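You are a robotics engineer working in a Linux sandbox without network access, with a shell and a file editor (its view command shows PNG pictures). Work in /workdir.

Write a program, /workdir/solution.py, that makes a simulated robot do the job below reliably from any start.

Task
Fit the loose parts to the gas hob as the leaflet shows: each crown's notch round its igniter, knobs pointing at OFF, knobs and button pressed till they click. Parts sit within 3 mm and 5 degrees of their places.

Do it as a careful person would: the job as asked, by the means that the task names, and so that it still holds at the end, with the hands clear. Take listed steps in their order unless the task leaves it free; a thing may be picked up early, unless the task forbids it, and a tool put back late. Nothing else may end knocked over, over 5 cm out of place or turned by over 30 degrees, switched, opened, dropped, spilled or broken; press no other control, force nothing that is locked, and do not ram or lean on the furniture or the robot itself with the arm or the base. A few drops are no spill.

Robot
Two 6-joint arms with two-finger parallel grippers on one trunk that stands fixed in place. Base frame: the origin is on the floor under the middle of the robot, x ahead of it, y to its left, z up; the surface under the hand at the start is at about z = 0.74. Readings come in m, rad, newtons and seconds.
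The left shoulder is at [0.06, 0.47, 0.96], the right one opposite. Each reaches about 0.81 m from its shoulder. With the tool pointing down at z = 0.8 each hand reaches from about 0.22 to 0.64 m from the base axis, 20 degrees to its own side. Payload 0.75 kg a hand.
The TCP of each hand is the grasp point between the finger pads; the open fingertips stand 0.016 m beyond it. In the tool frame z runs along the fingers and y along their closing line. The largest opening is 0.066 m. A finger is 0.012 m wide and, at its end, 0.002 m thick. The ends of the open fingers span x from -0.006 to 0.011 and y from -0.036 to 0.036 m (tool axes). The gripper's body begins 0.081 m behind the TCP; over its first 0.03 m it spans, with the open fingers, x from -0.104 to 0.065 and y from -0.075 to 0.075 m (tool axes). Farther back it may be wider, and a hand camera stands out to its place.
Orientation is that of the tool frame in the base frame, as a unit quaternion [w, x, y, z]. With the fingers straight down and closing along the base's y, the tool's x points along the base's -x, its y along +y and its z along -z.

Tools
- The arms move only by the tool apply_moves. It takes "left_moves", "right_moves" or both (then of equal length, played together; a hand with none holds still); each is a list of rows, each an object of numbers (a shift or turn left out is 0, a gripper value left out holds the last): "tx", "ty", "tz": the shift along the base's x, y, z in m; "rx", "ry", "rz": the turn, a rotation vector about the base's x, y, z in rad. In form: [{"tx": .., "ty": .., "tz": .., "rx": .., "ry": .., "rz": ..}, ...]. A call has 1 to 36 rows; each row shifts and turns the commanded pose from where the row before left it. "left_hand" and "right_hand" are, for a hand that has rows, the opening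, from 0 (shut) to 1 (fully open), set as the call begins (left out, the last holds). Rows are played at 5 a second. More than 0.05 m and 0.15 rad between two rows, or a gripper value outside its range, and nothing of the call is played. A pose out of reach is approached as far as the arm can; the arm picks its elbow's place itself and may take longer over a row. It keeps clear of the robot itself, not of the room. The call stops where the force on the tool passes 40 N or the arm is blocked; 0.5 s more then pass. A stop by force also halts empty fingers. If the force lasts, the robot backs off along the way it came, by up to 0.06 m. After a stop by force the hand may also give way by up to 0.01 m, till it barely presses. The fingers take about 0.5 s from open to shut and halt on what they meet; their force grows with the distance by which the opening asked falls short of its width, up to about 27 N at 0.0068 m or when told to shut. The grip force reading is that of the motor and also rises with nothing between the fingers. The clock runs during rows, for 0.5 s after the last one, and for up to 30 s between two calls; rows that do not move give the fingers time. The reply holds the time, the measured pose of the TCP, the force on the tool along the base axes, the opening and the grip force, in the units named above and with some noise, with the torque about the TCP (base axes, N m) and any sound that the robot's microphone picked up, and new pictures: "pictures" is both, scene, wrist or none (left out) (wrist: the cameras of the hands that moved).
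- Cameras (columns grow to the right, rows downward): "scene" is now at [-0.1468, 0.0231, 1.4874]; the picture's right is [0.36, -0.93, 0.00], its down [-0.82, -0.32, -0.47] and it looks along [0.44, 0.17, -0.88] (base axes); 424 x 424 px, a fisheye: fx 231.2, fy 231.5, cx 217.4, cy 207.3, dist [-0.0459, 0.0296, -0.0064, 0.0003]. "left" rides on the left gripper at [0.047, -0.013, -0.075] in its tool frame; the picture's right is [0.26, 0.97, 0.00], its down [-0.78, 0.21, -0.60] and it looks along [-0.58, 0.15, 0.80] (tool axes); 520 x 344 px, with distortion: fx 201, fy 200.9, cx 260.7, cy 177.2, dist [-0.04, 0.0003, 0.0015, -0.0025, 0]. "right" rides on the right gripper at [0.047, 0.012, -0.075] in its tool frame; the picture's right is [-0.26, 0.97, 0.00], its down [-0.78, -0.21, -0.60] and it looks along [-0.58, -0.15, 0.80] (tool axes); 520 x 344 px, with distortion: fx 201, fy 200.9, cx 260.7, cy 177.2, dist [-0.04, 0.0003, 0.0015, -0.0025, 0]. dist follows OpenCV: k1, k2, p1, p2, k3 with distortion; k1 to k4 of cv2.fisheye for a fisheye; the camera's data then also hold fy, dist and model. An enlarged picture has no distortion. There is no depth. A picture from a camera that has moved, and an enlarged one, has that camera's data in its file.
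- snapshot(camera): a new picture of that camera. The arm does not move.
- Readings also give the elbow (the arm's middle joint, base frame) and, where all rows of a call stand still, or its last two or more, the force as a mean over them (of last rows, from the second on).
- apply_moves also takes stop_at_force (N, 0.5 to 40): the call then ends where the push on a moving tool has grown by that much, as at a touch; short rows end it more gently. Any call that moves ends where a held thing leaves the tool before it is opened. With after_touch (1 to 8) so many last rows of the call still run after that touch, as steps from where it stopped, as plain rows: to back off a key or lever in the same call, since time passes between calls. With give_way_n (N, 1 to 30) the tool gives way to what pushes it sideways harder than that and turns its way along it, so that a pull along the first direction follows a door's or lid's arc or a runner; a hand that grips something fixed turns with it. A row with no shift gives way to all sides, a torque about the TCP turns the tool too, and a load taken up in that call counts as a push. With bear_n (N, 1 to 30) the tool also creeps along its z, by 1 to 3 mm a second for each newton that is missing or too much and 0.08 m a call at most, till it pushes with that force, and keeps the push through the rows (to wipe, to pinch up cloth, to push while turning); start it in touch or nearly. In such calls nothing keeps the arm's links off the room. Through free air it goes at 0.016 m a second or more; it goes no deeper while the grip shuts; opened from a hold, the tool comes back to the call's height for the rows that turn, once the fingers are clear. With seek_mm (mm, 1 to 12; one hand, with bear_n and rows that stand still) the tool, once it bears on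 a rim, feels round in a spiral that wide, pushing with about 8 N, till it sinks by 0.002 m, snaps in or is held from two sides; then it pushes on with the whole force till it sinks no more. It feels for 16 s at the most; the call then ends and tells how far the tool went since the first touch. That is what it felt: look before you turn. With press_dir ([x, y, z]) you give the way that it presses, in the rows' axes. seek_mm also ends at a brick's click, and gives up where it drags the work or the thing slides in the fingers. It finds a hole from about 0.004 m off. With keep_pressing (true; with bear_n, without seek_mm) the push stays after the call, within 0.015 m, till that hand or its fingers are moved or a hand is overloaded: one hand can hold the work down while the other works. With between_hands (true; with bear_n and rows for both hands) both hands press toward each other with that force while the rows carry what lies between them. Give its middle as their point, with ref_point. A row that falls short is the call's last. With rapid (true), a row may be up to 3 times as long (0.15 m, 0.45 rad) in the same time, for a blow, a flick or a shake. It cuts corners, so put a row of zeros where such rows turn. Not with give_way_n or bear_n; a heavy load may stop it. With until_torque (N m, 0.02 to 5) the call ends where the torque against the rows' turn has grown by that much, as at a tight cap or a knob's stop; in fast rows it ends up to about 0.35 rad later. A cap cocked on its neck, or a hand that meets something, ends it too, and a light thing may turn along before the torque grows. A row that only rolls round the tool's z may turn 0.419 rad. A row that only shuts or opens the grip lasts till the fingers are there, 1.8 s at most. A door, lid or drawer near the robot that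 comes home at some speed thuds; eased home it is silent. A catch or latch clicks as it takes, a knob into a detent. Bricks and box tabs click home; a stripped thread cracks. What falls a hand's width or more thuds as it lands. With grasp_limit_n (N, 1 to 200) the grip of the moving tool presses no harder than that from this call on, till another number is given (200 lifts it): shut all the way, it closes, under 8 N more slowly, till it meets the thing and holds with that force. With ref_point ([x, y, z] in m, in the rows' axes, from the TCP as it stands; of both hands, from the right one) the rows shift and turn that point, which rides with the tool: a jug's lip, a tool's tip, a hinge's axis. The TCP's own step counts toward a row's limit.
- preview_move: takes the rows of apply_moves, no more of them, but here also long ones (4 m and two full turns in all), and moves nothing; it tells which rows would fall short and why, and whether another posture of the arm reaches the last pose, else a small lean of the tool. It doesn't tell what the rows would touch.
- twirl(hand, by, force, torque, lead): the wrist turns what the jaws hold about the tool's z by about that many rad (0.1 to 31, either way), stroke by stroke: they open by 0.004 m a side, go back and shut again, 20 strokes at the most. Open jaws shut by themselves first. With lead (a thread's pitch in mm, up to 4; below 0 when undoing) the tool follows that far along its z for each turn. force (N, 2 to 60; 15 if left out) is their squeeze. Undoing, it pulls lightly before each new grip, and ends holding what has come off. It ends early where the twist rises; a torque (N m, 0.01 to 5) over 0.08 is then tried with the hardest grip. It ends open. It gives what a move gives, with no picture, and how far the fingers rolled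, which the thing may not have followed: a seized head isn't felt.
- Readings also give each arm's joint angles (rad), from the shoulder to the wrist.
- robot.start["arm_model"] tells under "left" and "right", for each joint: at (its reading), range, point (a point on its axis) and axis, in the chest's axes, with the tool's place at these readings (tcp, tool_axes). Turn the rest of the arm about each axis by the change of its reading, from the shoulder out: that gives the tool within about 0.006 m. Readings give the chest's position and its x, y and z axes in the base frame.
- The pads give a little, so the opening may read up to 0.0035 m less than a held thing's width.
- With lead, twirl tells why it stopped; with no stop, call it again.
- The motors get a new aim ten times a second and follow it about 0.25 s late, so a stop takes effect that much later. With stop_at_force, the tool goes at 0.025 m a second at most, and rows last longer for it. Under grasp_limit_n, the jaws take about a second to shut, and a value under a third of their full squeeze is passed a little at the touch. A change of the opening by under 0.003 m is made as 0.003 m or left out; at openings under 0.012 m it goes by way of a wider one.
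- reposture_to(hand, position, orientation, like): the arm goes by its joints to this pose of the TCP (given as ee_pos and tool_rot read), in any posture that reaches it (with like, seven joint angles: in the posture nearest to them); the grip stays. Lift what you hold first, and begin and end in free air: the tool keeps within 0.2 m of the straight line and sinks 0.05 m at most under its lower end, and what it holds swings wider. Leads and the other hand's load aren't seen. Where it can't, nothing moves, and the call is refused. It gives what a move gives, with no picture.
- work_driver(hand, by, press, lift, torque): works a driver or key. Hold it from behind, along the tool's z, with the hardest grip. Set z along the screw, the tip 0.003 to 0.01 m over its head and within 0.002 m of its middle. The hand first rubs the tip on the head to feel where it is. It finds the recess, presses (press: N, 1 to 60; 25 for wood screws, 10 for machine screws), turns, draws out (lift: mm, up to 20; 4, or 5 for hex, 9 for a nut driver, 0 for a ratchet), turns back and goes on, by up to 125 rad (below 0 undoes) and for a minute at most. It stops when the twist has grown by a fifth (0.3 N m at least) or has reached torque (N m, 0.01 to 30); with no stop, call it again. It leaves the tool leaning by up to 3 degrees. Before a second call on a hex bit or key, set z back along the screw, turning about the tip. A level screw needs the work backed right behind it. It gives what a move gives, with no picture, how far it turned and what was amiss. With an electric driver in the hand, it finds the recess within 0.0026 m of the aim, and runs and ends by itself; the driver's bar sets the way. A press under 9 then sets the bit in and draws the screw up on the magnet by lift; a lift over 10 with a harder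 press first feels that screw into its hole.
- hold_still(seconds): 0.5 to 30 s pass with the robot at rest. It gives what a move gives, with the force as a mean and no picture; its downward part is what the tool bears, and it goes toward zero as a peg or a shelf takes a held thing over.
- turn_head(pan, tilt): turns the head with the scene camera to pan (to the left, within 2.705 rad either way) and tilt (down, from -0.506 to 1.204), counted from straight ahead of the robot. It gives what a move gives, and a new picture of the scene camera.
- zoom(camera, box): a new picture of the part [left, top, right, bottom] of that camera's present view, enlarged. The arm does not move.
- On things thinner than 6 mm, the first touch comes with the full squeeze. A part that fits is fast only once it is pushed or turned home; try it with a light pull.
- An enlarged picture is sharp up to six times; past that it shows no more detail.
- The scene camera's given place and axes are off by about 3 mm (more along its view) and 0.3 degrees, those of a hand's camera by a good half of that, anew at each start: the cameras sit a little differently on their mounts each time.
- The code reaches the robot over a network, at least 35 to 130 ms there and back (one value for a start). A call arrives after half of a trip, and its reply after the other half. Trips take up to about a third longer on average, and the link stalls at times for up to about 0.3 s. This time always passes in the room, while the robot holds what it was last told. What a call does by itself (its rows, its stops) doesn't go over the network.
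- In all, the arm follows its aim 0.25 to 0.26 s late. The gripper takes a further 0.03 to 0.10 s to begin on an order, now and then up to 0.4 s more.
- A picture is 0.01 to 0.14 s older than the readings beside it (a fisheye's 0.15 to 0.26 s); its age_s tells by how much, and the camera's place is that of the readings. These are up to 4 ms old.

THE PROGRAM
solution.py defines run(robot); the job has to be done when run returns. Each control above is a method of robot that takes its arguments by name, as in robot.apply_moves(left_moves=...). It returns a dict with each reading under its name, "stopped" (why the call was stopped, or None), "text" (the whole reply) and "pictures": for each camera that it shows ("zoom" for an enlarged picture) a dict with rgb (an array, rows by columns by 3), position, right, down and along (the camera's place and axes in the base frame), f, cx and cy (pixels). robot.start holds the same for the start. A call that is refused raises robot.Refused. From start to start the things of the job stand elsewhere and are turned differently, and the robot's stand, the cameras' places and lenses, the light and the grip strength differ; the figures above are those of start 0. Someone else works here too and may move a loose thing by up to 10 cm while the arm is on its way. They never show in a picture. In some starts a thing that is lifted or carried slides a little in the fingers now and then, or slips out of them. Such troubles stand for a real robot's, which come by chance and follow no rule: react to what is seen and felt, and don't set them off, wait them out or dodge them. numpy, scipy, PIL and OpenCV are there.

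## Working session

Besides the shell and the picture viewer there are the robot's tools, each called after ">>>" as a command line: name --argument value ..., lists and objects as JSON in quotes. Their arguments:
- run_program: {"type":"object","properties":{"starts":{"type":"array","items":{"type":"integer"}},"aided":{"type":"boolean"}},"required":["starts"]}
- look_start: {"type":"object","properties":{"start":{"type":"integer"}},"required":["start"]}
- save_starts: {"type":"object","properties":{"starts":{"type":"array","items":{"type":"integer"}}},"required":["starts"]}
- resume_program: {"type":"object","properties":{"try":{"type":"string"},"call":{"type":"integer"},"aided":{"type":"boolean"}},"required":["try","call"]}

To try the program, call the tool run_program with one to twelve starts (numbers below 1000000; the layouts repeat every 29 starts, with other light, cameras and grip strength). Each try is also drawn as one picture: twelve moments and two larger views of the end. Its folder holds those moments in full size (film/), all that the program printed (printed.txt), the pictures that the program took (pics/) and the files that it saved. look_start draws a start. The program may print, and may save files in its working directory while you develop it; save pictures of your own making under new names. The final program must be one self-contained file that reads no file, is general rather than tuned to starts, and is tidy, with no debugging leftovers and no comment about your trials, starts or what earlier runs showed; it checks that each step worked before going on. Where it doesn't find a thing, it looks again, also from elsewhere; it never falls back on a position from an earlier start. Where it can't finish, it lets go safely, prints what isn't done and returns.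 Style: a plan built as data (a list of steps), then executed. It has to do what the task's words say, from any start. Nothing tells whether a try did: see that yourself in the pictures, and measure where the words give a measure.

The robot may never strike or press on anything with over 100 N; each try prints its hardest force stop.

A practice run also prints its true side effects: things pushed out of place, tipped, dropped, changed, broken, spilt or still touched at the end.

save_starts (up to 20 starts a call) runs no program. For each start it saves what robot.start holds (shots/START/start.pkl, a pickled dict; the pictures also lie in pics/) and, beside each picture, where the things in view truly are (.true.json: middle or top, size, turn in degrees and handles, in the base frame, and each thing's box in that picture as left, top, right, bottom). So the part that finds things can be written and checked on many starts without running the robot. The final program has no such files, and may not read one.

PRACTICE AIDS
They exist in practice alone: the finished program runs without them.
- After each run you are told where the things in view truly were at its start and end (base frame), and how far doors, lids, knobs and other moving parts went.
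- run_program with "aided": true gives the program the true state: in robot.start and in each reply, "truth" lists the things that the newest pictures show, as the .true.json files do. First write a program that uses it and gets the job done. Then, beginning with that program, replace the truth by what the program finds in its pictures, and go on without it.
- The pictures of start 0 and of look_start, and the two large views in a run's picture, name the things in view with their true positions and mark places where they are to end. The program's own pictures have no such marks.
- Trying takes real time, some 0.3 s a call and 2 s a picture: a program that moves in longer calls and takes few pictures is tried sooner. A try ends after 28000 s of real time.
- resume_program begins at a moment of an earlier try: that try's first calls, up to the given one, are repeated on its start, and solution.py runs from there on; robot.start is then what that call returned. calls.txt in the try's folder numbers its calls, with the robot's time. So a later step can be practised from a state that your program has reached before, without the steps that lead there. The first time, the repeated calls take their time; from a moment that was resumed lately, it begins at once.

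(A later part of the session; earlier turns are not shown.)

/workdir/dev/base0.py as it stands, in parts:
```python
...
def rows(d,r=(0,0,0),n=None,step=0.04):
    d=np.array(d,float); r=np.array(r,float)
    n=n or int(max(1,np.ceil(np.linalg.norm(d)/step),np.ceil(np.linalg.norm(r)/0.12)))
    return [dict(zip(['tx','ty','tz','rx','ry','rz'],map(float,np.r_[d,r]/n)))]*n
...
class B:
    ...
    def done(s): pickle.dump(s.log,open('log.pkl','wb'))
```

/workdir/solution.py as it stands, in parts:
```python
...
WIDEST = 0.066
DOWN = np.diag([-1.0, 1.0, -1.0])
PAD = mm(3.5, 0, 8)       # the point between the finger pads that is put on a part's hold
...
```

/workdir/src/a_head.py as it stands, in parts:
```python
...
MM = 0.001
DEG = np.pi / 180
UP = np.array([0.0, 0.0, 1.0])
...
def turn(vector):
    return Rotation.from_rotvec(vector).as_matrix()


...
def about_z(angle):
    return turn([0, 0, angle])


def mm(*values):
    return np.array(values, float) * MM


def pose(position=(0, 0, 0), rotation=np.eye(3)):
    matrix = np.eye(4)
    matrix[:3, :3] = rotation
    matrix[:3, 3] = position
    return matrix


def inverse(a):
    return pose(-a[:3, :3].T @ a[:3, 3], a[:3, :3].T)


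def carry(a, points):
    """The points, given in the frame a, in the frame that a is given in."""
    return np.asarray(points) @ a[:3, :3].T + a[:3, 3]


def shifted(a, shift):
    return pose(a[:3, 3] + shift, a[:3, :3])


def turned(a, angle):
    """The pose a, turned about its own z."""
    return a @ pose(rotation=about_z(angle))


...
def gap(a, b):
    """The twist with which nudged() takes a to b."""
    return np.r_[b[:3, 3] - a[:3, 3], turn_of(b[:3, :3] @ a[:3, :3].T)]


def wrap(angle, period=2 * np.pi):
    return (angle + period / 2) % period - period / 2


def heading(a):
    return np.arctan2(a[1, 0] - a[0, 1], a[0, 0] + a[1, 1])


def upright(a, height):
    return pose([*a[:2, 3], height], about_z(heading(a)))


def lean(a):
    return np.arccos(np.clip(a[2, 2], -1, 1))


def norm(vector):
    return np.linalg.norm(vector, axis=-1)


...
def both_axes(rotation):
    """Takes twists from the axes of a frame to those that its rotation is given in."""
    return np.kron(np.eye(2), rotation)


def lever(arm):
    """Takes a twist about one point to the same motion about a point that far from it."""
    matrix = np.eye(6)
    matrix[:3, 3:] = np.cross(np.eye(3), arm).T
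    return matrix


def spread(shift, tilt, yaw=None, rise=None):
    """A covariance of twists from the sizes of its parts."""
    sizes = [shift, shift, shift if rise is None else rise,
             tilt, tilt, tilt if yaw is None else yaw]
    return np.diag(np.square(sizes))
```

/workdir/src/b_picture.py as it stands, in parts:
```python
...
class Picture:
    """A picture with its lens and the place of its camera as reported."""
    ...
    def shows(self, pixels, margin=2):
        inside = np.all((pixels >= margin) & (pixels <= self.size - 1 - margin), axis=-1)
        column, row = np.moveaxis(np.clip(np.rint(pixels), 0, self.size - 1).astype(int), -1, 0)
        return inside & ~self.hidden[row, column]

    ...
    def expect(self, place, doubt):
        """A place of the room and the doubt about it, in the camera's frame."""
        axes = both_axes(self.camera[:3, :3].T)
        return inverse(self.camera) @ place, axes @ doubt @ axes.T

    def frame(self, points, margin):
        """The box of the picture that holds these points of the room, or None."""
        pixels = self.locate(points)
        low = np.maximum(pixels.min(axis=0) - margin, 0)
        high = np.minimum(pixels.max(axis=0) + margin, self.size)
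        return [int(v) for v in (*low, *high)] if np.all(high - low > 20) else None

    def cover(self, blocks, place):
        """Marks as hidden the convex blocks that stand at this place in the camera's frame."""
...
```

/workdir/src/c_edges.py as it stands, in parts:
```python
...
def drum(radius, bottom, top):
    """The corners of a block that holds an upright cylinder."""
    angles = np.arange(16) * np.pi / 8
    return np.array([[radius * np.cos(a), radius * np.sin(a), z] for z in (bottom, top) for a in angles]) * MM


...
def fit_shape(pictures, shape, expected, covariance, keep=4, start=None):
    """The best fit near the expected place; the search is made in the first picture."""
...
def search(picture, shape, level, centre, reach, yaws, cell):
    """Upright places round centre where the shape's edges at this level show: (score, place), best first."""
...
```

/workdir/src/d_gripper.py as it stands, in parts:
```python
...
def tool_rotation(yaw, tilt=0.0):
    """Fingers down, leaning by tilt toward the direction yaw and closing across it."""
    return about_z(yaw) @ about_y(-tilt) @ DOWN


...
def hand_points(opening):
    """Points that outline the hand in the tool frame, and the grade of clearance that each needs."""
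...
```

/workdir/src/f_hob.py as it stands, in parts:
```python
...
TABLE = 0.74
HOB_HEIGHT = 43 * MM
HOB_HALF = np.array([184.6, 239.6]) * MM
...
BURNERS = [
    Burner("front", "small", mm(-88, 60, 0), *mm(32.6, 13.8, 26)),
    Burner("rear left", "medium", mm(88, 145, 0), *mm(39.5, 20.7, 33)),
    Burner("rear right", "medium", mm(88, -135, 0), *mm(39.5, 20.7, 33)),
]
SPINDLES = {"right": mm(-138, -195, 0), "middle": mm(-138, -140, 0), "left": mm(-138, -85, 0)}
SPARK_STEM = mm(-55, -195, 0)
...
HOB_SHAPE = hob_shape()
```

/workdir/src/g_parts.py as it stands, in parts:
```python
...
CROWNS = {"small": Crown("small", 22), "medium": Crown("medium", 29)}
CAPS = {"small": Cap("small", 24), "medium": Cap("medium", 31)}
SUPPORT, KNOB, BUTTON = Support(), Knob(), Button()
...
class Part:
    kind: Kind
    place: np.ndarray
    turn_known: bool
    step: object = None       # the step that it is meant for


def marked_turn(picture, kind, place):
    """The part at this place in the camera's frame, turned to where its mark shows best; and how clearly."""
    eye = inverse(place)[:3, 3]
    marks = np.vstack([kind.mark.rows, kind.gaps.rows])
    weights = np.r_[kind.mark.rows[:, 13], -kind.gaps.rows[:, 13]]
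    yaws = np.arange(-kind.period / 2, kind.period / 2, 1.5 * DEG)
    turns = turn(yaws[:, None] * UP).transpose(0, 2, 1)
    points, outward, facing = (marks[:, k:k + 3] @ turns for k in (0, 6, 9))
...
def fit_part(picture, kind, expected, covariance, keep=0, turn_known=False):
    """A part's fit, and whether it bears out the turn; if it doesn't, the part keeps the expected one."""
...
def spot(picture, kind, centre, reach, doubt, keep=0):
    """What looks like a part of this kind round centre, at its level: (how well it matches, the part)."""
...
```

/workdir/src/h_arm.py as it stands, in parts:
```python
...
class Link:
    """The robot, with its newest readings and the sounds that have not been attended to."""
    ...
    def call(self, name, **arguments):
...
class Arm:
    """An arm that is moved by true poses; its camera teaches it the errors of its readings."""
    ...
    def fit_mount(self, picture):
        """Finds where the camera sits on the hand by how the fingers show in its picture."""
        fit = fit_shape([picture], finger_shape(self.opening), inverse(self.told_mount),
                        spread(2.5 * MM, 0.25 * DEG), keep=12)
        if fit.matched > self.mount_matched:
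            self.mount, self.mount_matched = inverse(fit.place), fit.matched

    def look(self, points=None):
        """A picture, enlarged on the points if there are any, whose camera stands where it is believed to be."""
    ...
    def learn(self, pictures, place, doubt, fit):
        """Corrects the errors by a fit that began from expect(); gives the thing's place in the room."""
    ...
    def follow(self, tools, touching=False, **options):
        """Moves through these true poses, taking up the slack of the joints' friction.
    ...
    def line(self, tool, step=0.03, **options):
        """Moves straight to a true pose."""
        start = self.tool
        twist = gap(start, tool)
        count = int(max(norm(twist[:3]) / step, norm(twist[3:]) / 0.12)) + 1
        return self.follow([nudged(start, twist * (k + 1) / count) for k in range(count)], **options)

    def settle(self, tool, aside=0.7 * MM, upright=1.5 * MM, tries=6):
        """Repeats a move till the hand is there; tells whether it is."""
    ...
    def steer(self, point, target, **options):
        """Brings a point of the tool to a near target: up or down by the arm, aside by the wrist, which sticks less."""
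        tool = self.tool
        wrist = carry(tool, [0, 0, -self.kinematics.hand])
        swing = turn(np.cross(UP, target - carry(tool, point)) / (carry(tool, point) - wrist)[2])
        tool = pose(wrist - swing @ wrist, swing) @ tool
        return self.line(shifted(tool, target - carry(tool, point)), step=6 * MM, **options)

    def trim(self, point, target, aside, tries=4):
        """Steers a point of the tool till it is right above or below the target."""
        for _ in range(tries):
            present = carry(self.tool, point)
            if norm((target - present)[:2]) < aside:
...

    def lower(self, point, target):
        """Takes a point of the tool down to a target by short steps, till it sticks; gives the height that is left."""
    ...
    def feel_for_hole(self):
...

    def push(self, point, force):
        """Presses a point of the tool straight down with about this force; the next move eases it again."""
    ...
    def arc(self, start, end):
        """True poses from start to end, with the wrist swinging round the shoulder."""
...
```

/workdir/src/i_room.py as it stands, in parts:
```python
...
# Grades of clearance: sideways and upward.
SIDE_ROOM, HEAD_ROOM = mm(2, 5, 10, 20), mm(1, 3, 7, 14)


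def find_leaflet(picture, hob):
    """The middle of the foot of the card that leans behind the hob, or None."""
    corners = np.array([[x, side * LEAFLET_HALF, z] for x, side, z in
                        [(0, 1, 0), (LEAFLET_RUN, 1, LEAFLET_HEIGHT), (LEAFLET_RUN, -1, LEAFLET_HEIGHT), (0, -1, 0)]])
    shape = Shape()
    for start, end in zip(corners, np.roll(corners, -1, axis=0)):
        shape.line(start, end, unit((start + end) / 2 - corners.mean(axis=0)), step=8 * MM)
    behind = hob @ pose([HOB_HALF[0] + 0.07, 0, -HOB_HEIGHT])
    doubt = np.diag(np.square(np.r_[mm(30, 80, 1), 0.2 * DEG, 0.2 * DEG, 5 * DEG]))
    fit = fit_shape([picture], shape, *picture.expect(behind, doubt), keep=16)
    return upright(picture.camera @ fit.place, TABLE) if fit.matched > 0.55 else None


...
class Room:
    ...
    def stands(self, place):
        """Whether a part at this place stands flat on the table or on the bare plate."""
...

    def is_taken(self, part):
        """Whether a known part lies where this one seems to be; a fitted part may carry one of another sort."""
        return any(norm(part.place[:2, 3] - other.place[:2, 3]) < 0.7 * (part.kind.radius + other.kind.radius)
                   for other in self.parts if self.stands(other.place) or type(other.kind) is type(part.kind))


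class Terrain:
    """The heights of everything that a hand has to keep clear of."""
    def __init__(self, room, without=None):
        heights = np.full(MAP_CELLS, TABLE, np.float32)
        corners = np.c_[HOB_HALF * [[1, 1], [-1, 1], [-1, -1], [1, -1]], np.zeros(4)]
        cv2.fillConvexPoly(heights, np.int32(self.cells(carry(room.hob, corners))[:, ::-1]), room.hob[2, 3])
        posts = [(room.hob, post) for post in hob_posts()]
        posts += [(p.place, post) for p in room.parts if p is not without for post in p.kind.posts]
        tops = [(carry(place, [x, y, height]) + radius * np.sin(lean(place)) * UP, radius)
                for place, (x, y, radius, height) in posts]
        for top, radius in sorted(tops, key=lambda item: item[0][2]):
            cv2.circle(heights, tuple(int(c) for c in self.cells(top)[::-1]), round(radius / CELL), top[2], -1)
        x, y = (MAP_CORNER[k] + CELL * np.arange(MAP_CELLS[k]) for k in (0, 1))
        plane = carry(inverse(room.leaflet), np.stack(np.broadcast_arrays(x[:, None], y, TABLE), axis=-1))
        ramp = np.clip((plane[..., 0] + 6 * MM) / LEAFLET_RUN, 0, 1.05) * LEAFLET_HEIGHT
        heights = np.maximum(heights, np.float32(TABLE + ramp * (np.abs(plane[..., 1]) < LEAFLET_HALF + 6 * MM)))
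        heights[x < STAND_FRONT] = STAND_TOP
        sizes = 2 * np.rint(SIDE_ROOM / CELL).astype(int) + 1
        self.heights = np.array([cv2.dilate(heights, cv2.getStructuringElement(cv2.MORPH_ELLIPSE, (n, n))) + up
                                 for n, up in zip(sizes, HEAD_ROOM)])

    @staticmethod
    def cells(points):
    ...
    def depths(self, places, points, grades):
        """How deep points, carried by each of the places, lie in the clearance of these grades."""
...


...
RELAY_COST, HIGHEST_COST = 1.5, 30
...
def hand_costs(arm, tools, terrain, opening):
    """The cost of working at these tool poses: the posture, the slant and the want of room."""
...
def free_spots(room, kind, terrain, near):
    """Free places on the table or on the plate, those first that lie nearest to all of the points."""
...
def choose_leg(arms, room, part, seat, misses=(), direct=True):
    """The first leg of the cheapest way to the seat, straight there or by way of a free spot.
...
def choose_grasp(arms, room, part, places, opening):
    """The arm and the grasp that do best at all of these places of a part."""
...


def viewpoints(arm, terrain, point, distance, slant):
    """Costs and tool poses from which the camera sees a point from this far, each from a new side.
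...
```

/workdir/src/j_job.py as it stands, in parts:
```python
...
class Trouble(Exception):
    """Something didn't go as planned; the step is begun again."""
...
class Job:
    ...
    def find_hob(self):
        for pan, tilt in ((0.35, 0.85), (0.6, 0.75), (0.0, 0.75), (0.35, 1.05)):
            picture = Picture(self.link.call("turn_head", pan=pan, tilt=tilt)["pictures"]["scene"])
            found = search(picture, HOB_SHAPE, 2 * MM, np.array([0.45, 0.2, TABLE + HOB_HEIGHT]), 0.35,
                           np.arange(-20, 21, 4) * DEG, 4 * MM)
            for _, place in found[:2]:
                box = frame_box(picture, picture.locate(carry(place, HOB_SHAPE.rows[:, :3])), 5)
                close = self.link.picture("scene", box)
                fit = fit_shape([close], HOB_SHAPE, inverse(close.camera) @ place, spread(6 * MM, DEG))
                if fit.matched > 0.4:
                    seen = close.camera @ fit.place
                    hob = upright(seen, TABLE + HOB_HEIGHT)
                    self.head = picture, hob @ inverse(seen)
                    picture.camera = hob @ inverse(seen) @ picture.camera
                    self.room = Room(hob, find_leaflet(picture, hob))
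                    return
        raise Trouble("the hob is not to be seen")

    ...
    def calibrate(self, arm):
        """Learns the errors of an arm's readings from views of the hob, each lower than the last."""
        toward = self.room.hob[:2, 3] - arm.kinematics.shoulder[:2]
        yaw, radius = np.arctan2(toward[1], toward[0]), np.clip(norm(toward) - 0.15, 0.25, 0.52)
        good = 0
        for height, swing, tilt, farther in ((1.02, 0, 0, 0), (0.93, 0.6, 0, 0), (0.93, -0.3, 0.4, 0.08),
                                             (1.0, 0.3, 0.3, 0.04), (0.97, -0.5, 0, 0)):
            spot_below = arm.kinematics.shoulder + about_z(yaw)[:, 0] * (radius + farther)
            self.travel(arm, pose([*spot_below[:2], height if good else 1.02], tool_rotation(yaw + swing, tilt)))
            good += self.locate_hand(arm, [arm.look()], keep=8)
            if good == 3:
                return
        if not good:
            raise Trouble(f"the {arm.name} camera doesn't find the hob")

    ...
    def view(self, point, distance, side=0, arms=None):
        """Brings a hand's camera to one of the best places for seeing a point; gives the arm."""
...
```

```bash
cd /workdir; git --version >/dev/null 2>&1; cat > src/j_move.py <<'EOF'
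# ---------------------------------------------------------- getting about

@dataclass
class Hold:
    arm: Arm
    part: Part
    grip: np.ndarray          # the part's place in the tool's frame


class Mover:
    """Moves one arm at a time over the table, while the other one waits high up."""

    def __init__(self, robot):
        self.link = Link(robot)
        self.arms = [Arm(self.link, name) for name in ("left", "right")]
        self.out = list(self.arms)
        self.room = None
        self.held = None

    def cross(self, arm, goal, opening=None):
        """Moves to a pose, as low over everything on the way as is safe; after a stop, higher."""
        points, part = hand_points(max(arm.opening, opening or 0))[0], None
        if self.held:
            part = self.held.part
            points = np.vstack([points, carry(self.held.grip, np.vstack(part.kind.blocks))])
        for extra in mm(6, 25, 45):
            tools = np.array([arm.tool, *arm.arc(arm.tool, goal)])
            if self.room:
                lift = Terrain(self.room, without=part).depths(tools, points, 3).max(axis=-1)
                needed = ndimage.maximum_filter1d(tools[:, 2, 3] + np.minimum(lift + extra, 0.1), 3)
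                ridge = np.minimum(np.maximum.accumulate(needed), np.maximum.accumulate(needed[::-1])[::-1])
                tools[:, 2, 3] = np.maximum(tools[:, 2, 3], ridge)
            stopped = arm.follow([*tools, goal], opening=opening)["stopped"]
            if not stopped:
                return
        raise Trouble(f"the {arm.name} arm was {stopped}")

    def park(self, but=None):
        for arm in [arm for arm in self.out if arm is not but]:
            self.cross(arm, pose([0.27, arm.kinematics.shoulder[1], 1.08], DOWN))
            self.out.remove(arm)

    def travel(self, arm, goal, opening=None):
        self.park(but=arm)
        self.out = [arm]
        self.cross(arm, goal, opening)

    def views(self, point, distance, count, slant=0.0):
        """Brings a hand's camera to one good place after another for seeing a point, and yields its arm."""
        terrain = Terrain(self.room)
        views = [(cost + 0.3 * (arm not in self.out), arm, tool)
                 for arm in self.arms for cost, tool in viewpoints(arm, terrain, point, distance, slant)]
        for _, arm, tool in sorted(views, key=lambda view: view[0])[:count]:
            self.travel(arm, tool, WIDEST)
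            yield arm


EOF
cat > src/k_find.py <<'EOF'
# --------------------------------------------------------- finding things

# Doubts about a place: of the hob, of a part that stands flat, of one seen from afar, and of one that may lean.
EXACT = np.zeros((6, 6))
FLAT = spread(4 * MM, 0.7 * DEG, 10 * DEG, 0.8 * MM)
AFAR = spread(4 * MM, 0.7 * DEG, 3 * DEG, 3 * MM)
LOOSE = spread(4 * MM, 8 * DEG, 5 * DEG)
TRACKED = 0.42            # how well a picture has to match a part that is expected there
HEAD_DIRECTIONS = [(0.35, 0.85), (0.6, 0.75), (0.0, 0.75), (0.35, 1.05)]
# Patches that cover the table and the hob, in the hob's frame.
TABLE_PATCHES = list(itertools.product((-0.12, 0.04, 0.19), (-0.33, -0.48, -0.63, 0.38, 0.58)))
HOB_PATCHES = list(itertools.product((-0.1, 0.1), (-0.12, 0.12)))
PATCH = 0.14


def square(centre, half):
    return centre + half * np.array([[0, 0, 0], [1, 1, 0], [1, -1, 0], [-1, 1, 0], [-1, -1, 0]])


class Finder(Mover):
    """Keeps track of the room with the cameras."""

    def __init__(self, robot):
        super().__init__(robot)
        self.head = None          # a picture of the head's present view
        self.head_error = None    # the correction of its camera's place
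        self.lost_at = None       # where a part was last, till it has been looked for

    def find_hob(self):
        for least, (pan, tilt) in itertools.product((0.55, 0.0), HEAD_DIRECTIONS):
            self.head = Picture(self.link.call("turn_head", pan=pan, tilt=tilt)["pictures"]["scene"])
            found = search(self.head, HOB_SHAPE, 2 * MM, np.array([0.45, 0.2, TABLE + HOB_HEIGHT]), 0.35,
                           np.arange(-20, 21, 4) * DEG, 4 * MM)
            for _, place in found[:2]:
                close = self.link.picture("scene", self.head.frame(carry(place, HOB_SHAPE.rows[:, :3]), 5))
                fit = fit_shape([close], HOB_SHAPE, *close.expect(place, spread(6 * MM, DEG)))
                if fit.matched > 0.4:
                    hob = upright(close.camera @ fit.place, TABLE + HOB_HEIGHT)
                    self.head_error = hob @ inverse(close.camera @ fit.place)
                    self.head.camera = self.head_error @ self.head.camera
                    leaflet, matched = find_leaflet(self.head, hob)
                    if matched >= least:
                        self.room = Room(hob, leaflet)
                        return
                    break
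        raise Trouble("the hob is not to be seen")

    def locate_hand(self, arm, pictures, keep=2):
        """Corrects an arm's readings by the hob, as these pictures show it; tells whether they do."""
        for picture, part in itertools.product(pictures, self.room.parts):
            picture.cover(part.kind.blocks, inverse(picture.camera) @ part.place)
        fit = fit_shape(pictures, HOB_SHAPE, *arm.expect(pictures[0], self.room.hob, EXACT), keep=keep)
        if fit.matched < 0.45 or fit.count < 20:
            return False
        arm.learn(pictures, self.room.hob, EXACT, fit)
        return True

    def calibrate(self, arm):
        """Learns the errors of an arm's readings from three views of the hob, the first of them from high up."""
        toward = self.room.hob[:2, 3] - arm.kinematics.shoulder[:2]
        yaw, radius = np.arctan2(toward[1], toward[0]), np.clip(norm(toward) - 0.15, 0.25, 0.52)
        good = 0
        for height, swing, tilt, farther in ((1.02, 0, 0, 0), (0.93, 0.6, 0, 0), (0.93, -0.3, 0.4, 0.08),
                                             (1.0, 0.3, 0.3, 0.04), (0.97, -0.5, 0, 0), (0.95, 0, 0.2, 0.04)):
            below = arm.kinematics.shoulder + about_z(yaw)[:, 0] * (radius + farther)
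            self.travel(arm, pose([*below[:2], height if good else 1.02], tool_rotation(yaw + swing, tilt)))
            if arm.mount_matched < 0.8:
                arm.fit_mount(self.link.picture(arm.name))
            good += self.locate_hand(arm, [arm.look()], keep=8)
            if good == 3:
                return
        if not good:
            raise Trouble(f"the {arm.name} camera doesn't find the hob")

    # One part

    def place_by_hob(self, arm, part, close, fit):
        """Takes a part's place from its fit in a close picture and, near the hob, from the hob round it."""
        part.place = close.camera @ fit.place
        if np.all(np.abs(carry(inverse(self.room.hob), part.place[:3, 3])[:2]) < HOB_HALF + 0.04):
            self.locate_hand(arm, [arm.look(), close])
            part.place = close.camera @ fit.place

    def measure(self, arm, part, keep=3):
        """Fits a part in a close picture; tells whether it lies about where it was."""
        kind, close = part.kind, arm.look(part.surroundings)
        for other in self.room.parts:
            if other.top[2] > part.top[2] + 5 * MM:
                close.cover(other.kind.blocks, inverse(close.camera) @ other.place)
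        if self.room.stands(part.place):
            place = upright(part.place, self.room.floor(part.place[:3, 3]))
            expected, covariance = arm.expect(close, place, FLAT)
            fit, marked = fit_part(close, kind, expected, covariance, keep, part.turn_known)
            if fit.matched > TRACKED:
                place = turned(place, heading(inverse(expected) @ fit.place))
                part.place = upright(arm.learn([close], place, FLAT, fit), place[2, 3])
                part.turn_known |= marked
                return True
        fit, marked = fit_part(close, kind, *arm.expect(close, part.place, LOOSE), 2 * keep + 2, part.turn_known)
        if fit.matched > TRACKED:
            self.place_by_hob(arm, part, close, fit)
            part.turn_known |= marked
        return fit.matched > TRACKED

    def sights(self, part, slant=0.0):
        """Measures a part from one side after another, and yields whenever it has been seen."""
        for arm in self.views(part.top, 0.135 + part.kind.radius, 3, slant):
            if self.measure(arm, part):
                yield part

    def examine(self, part):
        """Looks at a part till its turn shows; tells whether it is there at all."""
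        seen = False
        for _ in self.sights(part):
            seen = True
            if part.turn_known:
                break
        return seen

    def lose(self, part):
        """Forgets a part that isn't where it was, so that it will be looked for."""
        self.room.parts.remove(part)
        self.lost_at = np.r_[part.place[:2, 3], self.room.floor(part.place[:3, 3])]
        raise Trouble(f"the {part.kind.name} isn't where it was")

    # Missing parts

    def missing(self):
        return [kind for kind in KINDS
                if sum(part.kind is kind for part in self.room.parts) < sum(step.kind is kind for step in PLAN)]

    def patch(self, x, y):
        centre = carry(self.room.hob, [x, y, 0])
        return np.r_[centre[:2], self.room.floor(centre)]

    def scan(self, picture, centre, leaning=False):
        """What looks like missing parts in a patch: those that stand flat, or those that lean or lie on something."""
        sightings = []
        floors = np.unique(self.room.floor(square(centre, PATCH)))
        for kind, floor, rise in itertools.product(self.missing(), floors, mm(4, 18) if leaning else [0]):
            found = spot(picture, kind, np.r_[centre[:2], floor + rise], PATCH, LOOSE if leaning else AFAR, 4 * leaning)
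            sightings += [(matched, part) for matched, part in found
                          if leaning or self.room.floor(part.place[:3, 3]) == floor]
        return sightings

    def scan_by_head(self, patches):
        self.park()
        sightings = []
        for centre in itertools.starmap(self.patch, patches):
            box = self.head.frame(square(centre, PATCH), 0)
            if box:
                close = self.link.picture("scene", box)
                close.camera = self.head_error @ close.camera
                sightings += self.scan(close, centre)
        return sightings

    def searches(self):
        """Sightings of missing parts, view by view: where one was lost, from the head, and all over the table."""
        if self.lost_at is not None:
            for arm in self.views(self.lost_at, 0.25, 3):
                picture = arm.look()
                yield self.scan(picture, self.lost_at)
                yield self.scan(picture, self.lost_at, leaning=True)
            yield self.scan_by_head(TABLE_PATCHES + HOB_PATCHES)
        for slant, (x, y) in itertools.product((0.0, 0.4), TABLE_PATCHES + HOB_PATCHES):
            centre = self.patch(x, y)
            for arm in self.views(centre, 0.25, 1, slant):
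                yield self.scan(arm.look(square(centre, 0.9 * PATCH)), centre, leaning=slant > 0)

    def adopt(self, sightings, trusted=False):
        """Adds the best sightings to the room, as far as parts are missing and a close look bears them out."""
        for _, part in sorted(sightings, key=lambda sighting: -sighting[0]):
            if part.kind in self.missing() and not self.room.is_taken(part):
                self.room.parts.append(part)
                if not trusted and not self.examine(part):
                    self.room.parts.remove(part)

    def find(self, count):
        """Searches till this many parts are known, or nowhere is left to look."""
        for sightings in self.searches() if len(self.room.parts) < count else []:
            self.adopt(sightings)
            if len(self.room.parts) >= count:
                break
        self.lost_at = None

    def survey(self):
        self.park()
        self.find_hob()
        self.adopt(self.scan_by_head(TABLE_PATCHES), trusted=True)
        for arm in self.arms[::-1]:
            self.calibrate(arm)
        self.find(len(PLAN))


EOF
cat > src/l_job.py <<'EOF'
# ---------------------------------------------------------------- the job

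# How a part may have slid and swivelled in the fingers, in the tool's axes.
IN_HAND = np.diag(np.square(np.r_[mm(3, 0.7, 3), np.array([2, 15, 3]) * DEG]))
# What passes as seated: well within the 3 mm and 5 degrees that are allowed.
ASIDE, ABOVE, ASKEW = 2.3 * MM, 2.5 * MM, 3 * DEG
TRIES = 20


class Job(Finder):
    """Handles the parts."""

    def __init__(self, robot):
        super().__init__(robot)
        self.done = set()
        self.troubles = {}        # the last trouble of each step
        self.heard = {}           # the sounds of each step
        self.misses = []          # arms and tool poses with which a part wasn't got

    @property
    def clicked(self):
        return self.link.sounds[-1:] == ["snap"]

    # Taking and leaving

    def approach(self, leg):
        """Brings the open fingers right above a part, measuring it on the way; gives the height left to its hold."""
        arm, part, planned = leg.arm, leg.part, leg.part.place
        clear = (part.kind.height - part.kind.hold + 16 * MM) * UP
        self.travel(arm, shifted(planned @ leg.grasp @ pose([0, 0, -0.05]), mm(0, 0, 15)), part.kind.approach)
        for keep, above in ((3, 6 * MM), (1, 0)):
            if not self.measure(arm, part, keep):
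                self.lose(part)
            change = gap(planned, part.place)
            if norm(change[:3]) > 15 * MM or norm(change[3:]) > 12 * DEG:
                raise Trouble(f"the {part.kind.name} lies otherwise than planned for")
            arm.settle(shifted(part.place @ leg.grasp, clear + above * UP), 2 * MM, 3.5 * MM)
        return clear

    def take(self, leg):
        arm, part, kind = leg.arm, leg.part, leg.part.kind
        clear = self.approach(leg)
        tool = part.place @ leg.grasp
        hold = carry(tool, PAD)
        arm.steer(PAD, hold + clear - mm(0, 0, 5))
        arm.trim(PAD, hold, 0.6 * MM)
        for _ in range(3):
            arm.steer(PAD, hold)
            miss = hold - carry(arm.tool, PAD)
            if norm(miss[:2]) < 1.2 * MM and abs(miss[2]) < 1.3 * MM:
                break
        arm.grip(0)
        if abs(arm.opening + 1.8 * MM - kind.width) > 2.5 * MM:
            self.misses.append((arm, tool))
            self.let_go(arm, kind.approach)
            raise Trouble(f"the fingers missed the {kind.name}")
        self.held = Hold(arm, part, inverse(arm.tool) @ part.place)

    def let_go(self, arm, opening):
        arm.line(arm.tool)
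        arm.grip(opening)
        self.held = None
        arm.line(shifted(arm.tool, mm(0, 0, 30)))

    def measure_held(self):
        """Finds how the part lies in the fingers, and where they are over the hob."""
        arm, part, grip = self.held.arm, self.held.part, self.held.grip
        part.place = arm.tool @ grip
        close = arm.look(part.surroundings)
        axes = both_axes(arm.mount[:3, :3].T) @ lever(grip[:3, 3] - PAD)
        fit, _ = fit_part(close, part.kind, inverse(arm.mount) @ grip, axes @ IN_HAND @ axes.T, 8, part.turn_known)
        if fit.matched < TRACKED:
            raise Trouble(f"the {part.kind.name} doesn't lie in the fingers as it should")
        self.held.grip = arm.mount @ fit.place
        self.place_by_hob(arm, part, close, fit)

    def over(self, goal, height):
        """The tool's pose that holds the part this high over a place."""
        return shifted(goal @ inverse(self.held.grip), height * UP)

    def line_up(self, leg, height):
        """Brings the part in hand right over its goal, making up for how it lies in the fingers."""
        arm, terrain = leg.arm, Terrain(self.room, without=leg.part)
        for _ in range(4):
            self.measure_held()
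            if hand_costs(arm, self.over(leg.goal, 0)[None], terrain, leg.part.kind.release) > max(7, leg.cost + 2):
                raise Trouble(f"the {leg.part.kind.name} has slid too far in the fingers")
            miss = gap(arm.tool, self.over(leg.goal, height))
            arm.settle(self.over(leg.goal, height), 1.5 * MM, 2.5 * MM)
            if not leg.final or (norm(miss[:3]) < 5 * MM and norm(miss[3:]) < 2 * DEG):
                return

    def set_down(self, goal):
        """Lowers the part in hand on a free spot that it hangs over."""
        arm, part = self.held.arm, self.held.part
        arm.lower(self.held.grip[:3, 3], goal[:3, 3])
        part.place = upright(goal, self.room.floor(goal[:3, 3]))
        self.let_go(arm, part.kind.release)

    def put_aside(self):
        """Leaves the part in hand on a free spot nearby, with the hand turned as it is."""
        arm, part = self.held.arm, self.held.part
        place, terrain = arm.tool @ self.held.grip, Terrain(self.room, without=part)
        goals = free_spots(self.room, part.kind, terrain, [place[:3, 3]])[:150]
        goals[:, :3, :3] = place[:3, :3]
        goals[:, 2, 3] += part.kind.radius * np.sin(lean(place))
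        costs = hand_costs(arm, goals @ inverse(self.held.grip), terrain, part.kind.release)
        goal = goals[np.argmin(costs + 5 * norm(goals[:, :3, 3] - place[:3, 3]))]
        self.travel(arm, self.over(goal, 35 * MM))
        arm.settle(self.over(goal, 12 * MM), 2 * MM, 3 * MM)
        part.turn_known = not part.kind.period
        self.set_down(goal)

    # Fitting

    def insert(self, step, goal):
        """Lowers the part in hand into its seat; tells whether a picture shows that it has gone in."""
        arm, foot, seat = self.held.arm, self.held.grip[:3, 3], goal[:3, 3]
        arm.steer(foot, seat + (step.depth + 3 * MM) * UP)
        arm.trim(foot, seat, 0.3 * MM)
        if arm.lower(foot, seat) > step.depth - 1.5 * MM:
            arm.feel_for_hole()
        self.measure_held()
        miss = self.held.part.place[:3, 3] - seat
        return miss[2] < step.depth - 1.2 * MM and norm(miss[:2]) < 3.5 * MM

    def click(self, arm, point):
        """Presses down harder and harder till the part snaps home."""
        for force in range(8, 45, 6):
            if self.clicked or arm.push(point, force)["stopped"]:
                return

    def bring(self, step, part, direct=True):
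        """Takes a part to its seat, or a leg nearer to it."""
        for other in self.room.parts:
            if other.step in self.done and other.step.after == step.name:
                self.done.remove(other.step)
                return self.bring(other.step, other, direct=False)
        if not part.turn_known and not self.examine(part):
            self.lose(part)
        leg = choose_leg(self.arms, self.room, part, self.room.hob @ step.seat, self.misses, direct and part.turn_known)
        if leg.cost > HIGHEST_COST:
            raise Trouble(f"no hand can get at the {part.kind.name}")
        arm, entry = leg.arm, step.entry if leg.final else 12 * MM
        self.take(leg)
        arm.line(shifted(arm.tool, mm(0, 0, 25)))
        self.travel(arm, self.over(leg.goal, entry + 25 * MM))
        for _ in range(3):
            self.line_up(leg, entry)
            if not leg.final:
                return self.set_down(leg.goal)
            if self.insert(step, leg.goal):
                break
            arm.line(shifted(arm.tool, entry * UP))
        else:
            raise Trouble(f"the {part.kind.name} doesn't go into its seat")
        if part.kind.clicks:
            self.click(arm, self.held.grip[:3, 3])
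        self.let_go(arm, part.kind.release)

    def twist(self, step, part):
        """Turns a seated part toward its right heading."""
        def goal():
            return turned(part.place, -np.clip(step.offset(self.room, part)[2], -45 * DEG, 45 * DEG))

        leg = choose_grasp(self.arms, self.room, part, [part.place, goal()], part.kind.approach)
        if leg.cost > HIGHEST_COST:
            return self.bring(step, part)
        self.take(leg)
        self.measure_held()
        leg.arm.settle(self.over(goal(), 0), MM, 2 * MM, tries=3)
        part.place = leg.arm.tool @ self.held.grip
        self.let_go(leg.arm, part.kind.release)

    def press_home(self, step, part):
        """Presses on the top of a seated part with the shut fingers."""
        leg = choose_grasp(self.arms, self.room, part, [part.place], part.kind.approach)
        if leg.cost > HIGHEST_COST:
            raise Trouble(f"no hand can get at the {step.name}")
        self.approach(leg)
        leg.arm.grip(0)
        leg.arm.trim(TIP, part.top, MM)
        leg.arm.lower(TIP, part.top)
        self.click(leg.arm, TIP)
        leg.arm.line(shifted(leg.arm.tool, mm(0, 0, 35)))

    # Steps

    def remedy(self, step, part):
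        """What has to be done about a part that has been measured at its seat; None if it is right."""
        shift, tilt, yaw = step.offset(self.room, part)
        ease = 2 if part.kind.clicks else 1       # a stem leaves no play, and the click tells the height
        if norm(shift[:2]) > ease * ASIDE or abs(shift[2]) > ease * ABOVE or tilt > ease * ASKEW:
            return self.bring
        if abs(yaw) > ASKEW:
            return self.twist
        return self.press_home if part.kind.clicks and not self.clicked else None

    def inspect(self, step, part):
        """The remedy for a part at its seat; what looks amiss is looked at from a second side."""
        remedies = []
        for _ in itertools.islice(self.sights(part, slant=0.35), 2):
            remedies.append(self.remedy(step, part))
            if not remedies[-1]:
                break
        if not remedies:
            self.lose(part)
        return remedies[-1]

    def part_for(self, step):
        """The step's own part, else the free one that is easiest to fit; None if there is none."""
        parts = [part for part in self.room.parts if part.step is step]
        parts = parts or [part for part in self.room.parts if part.kind is step.kind and not part.step]
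        if len(parts) > 1:
            seat = self.room.hob @ step.seat
            parts.sort(key=lambda part: step.is_near(self.room, part) * -HIGHEST_COST
                       + choose_leg(self.arms, self.room, part, seat).cost)
        for part in parts[:1]:
            part.step = step
            return part

    def recover(self):
        """Frees the hand after a trouble, and looks for a part that has been lost."""
        if self.held:
            arm, part = self.held.arm, self.held.part
            arm.grip(0)
            part.place = arm.tool @ self.held.grip
            if arm.opening < 0.5 * part.kind.width:
                self.held = None
                self.lose(part)
            self.put_aside()
        if self.lost_at is not None:
            self.find(len(self.room.parts) + 1)

    def do(self, step):
        """Works at a step till a picture shows that it is done, or it has been tried often enough."""
        self.link.sounds = self.heard.setdefault(step, [])
        self.done.discard(step)
        for _ in range(TRIES):
            try:
                self.recover()
                part = self.part_for(step)
                if not part:
                    self.troubles[step] = f"no {step.kind.name} was found"
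                    return
                action = self.inspect(step, part) if step.is_near(self.room, part) else self.bring
                if not action:
                    self.done.add(step)
                    return
                action(step, part)
            except Trouble as trouble:
                self.troubles[step] = str(trouble)

    def is_due(self, step):
        """Whether a step can be done or checked now: what it builds on is there, and its part still shows."""
        names = [done.name for done in self.done]
        hidden = any(done.after == step.name and done.kind is not SUPPORT for done in self.done)
        return step.after in (None, *names) and not hidden

    def withdraw(self):
        """Puts down what is still in hand and takes both hands out of the way."""
        for _ in range(3):
            try:
                if self.held:
                    self.recover()
                return self.park()
            except Trouble as trouble:
                print(f"While withdrawing: {trouble}")


def run(robot):
    job = Job(robot)
    try:
        job.survey()
        for step in PLAN + PLAN:      # the second round checks that all still holds
            if job.is_due(step):
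                job.do(step)
    except Trouble as trouble:
        print(f"Stopped: {trouble}")
    job.withdraw()
    for step in PLAN:
        if step not in job.done:
            print(f"Not done: {step.name} ({job.troubles.get(step, 'not seen to be right')})")
EOF
rm src/j_job.py
cat > src/ib_plan.py <<'EOF'
# --------------------------------------------------------------- the plan

@dataclass(frozen=True, eq=False)
class Step:
    name: str
    kind: Kind
    seat: np.ndarray          # in the hob's frame
    depth: float              # how far above its seat the part begins to go in
    entry: float              # from how far above it the part goes straight down
    after: str = None         # the step whose part this one covers

    def offset(self, room, part):
        """A part's shift from the seat, its tilt and its turn."""
        place = inverse(room.hob @ self.seat) @ part.place
        return place[:3, 3], lean(place), wrap(heading(place), self.kind.period) if self.kind.period else 0.0

    def is_near(self, room, part):
        return norm(self.offset(room, part)[0]) < 15 * MM


# The igniters stand toward the front of their burners; the OFF marks lie behind the spindles.
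PLAN = [
    *(Step(f"{b.name} crown", CROWNS[b.size], pose(b.centre + mm(0, 0, 2.3), about_z(np.pi)), *mm(5, 21))
      for b in BURNERS),
    *(Step(f"{b.name} cap", CAPS[b.size], pose(b.centre + mm(0, 0, 19)), *mm(5.5, 14), f"{b.name} crown")
      for b in BURNERS),
    *(Step(f"{b.name} pan support", SUPPORT, pose(b.centre + mm(0, 0, 1.8), about_z(np.pi / 4)), *mm(3.5, 25),
           f"{b.name} cap") for b in BURNERS),
    *(Step(f"{name} knob", KNOB, pose(centre + mm(0, 0, 3.6)), *mm(12, 21)) for name, centre in SPINDLES.items()),
    Step("spark button", BUTTON, pose(SPARK_STEM + mm(0, 0, 4)), *mm(9, 18)),
]
KINDS = list(dict.fromkeys(step.kind for step in PLAN))


EOF
cd src; mv l_job.py m_job.py; mv k_find.py l_find.py; mv j_move.py k_move.py; mv ib_plan.py j_plan.py; cd ..
python3 - <<'EOF'
import re
def sub(f,a,b):
    s=open(f).read(); assert s.count(a)==1,(f,a,s.count(a)); open(f,'w').write(s.replace(a,b))
sub('src/g_parts.py','''    step: object = None       # the step that it is meant for
''','''    step: object = None       # the step that it is meant for

    @property
    def top(self):
        return carry(self.place, self.kind.height * UP)

    @property
    def surroundings(self):
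        return carry(self.place, drum(self.kind.radius / MM + 12, 0, self.kind.height / MM))
''')
sub('src/i_room.py','''leans behind the hob, or None."""''','''leans behind the hob, and how well the picture matches it."""''')
sub('src/i_room.py','''TABLE) if fit.matched > 0.55 else None''','''TABLE), fit.matched''')
sub('src/i_room.py','''        """Whether a known part lies where this one seems to be; a fitted part may carry one of another sort."""
        return any(norm(part.place[:2, 3] - other.place[:2, 3]) < 0.7 * (part.kind.radius + other.kind.radius)
                   for other in self.parts if self.stands(other.place) or type(other.kind) is type(part.kind))''',
'''        """Whether a known part lies where this one seems to be; it may lie on a part of another sort."""
        rivals = [other for other in self.parts if type(other.kind) is type(part.kind)
                  or (self.stands(other.place) and self.stands(part.place))]
        return any(norm(part.place[:2, 3] - other.place[:2, 3]) < 0.7 * (part.kind.radius + other.kind.radius)
                   for other in rivals)''')
sub('src/i_room.py','''                                 for n, up in zip(sizes, HEAD_ROOM)])
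''','''                                 for n, up in zip(sizes, HEAD_ROOM)])
        self.heights[-1] = np.maximum(self.heights[-1], TABLE + STRAY_HEIGHT)
''')
sub('src/i_room.py','''mm(1, 3, 7, 14)
''','''mm(1, 3, 7, 14)
STRAY_HEIGHT = 28 * MM                    # the widest clearance also passes over small parts that have been moved
''')
EOF
ls src
```

```text
a_head.py
b_picture.py
c_edges.py
d_gripper.py
e_arm.py
f_hob.py
g_parts.py
h_arm.py
i_room.py
j_plan.py
k_move.py
l_find.py
m_job.py
```

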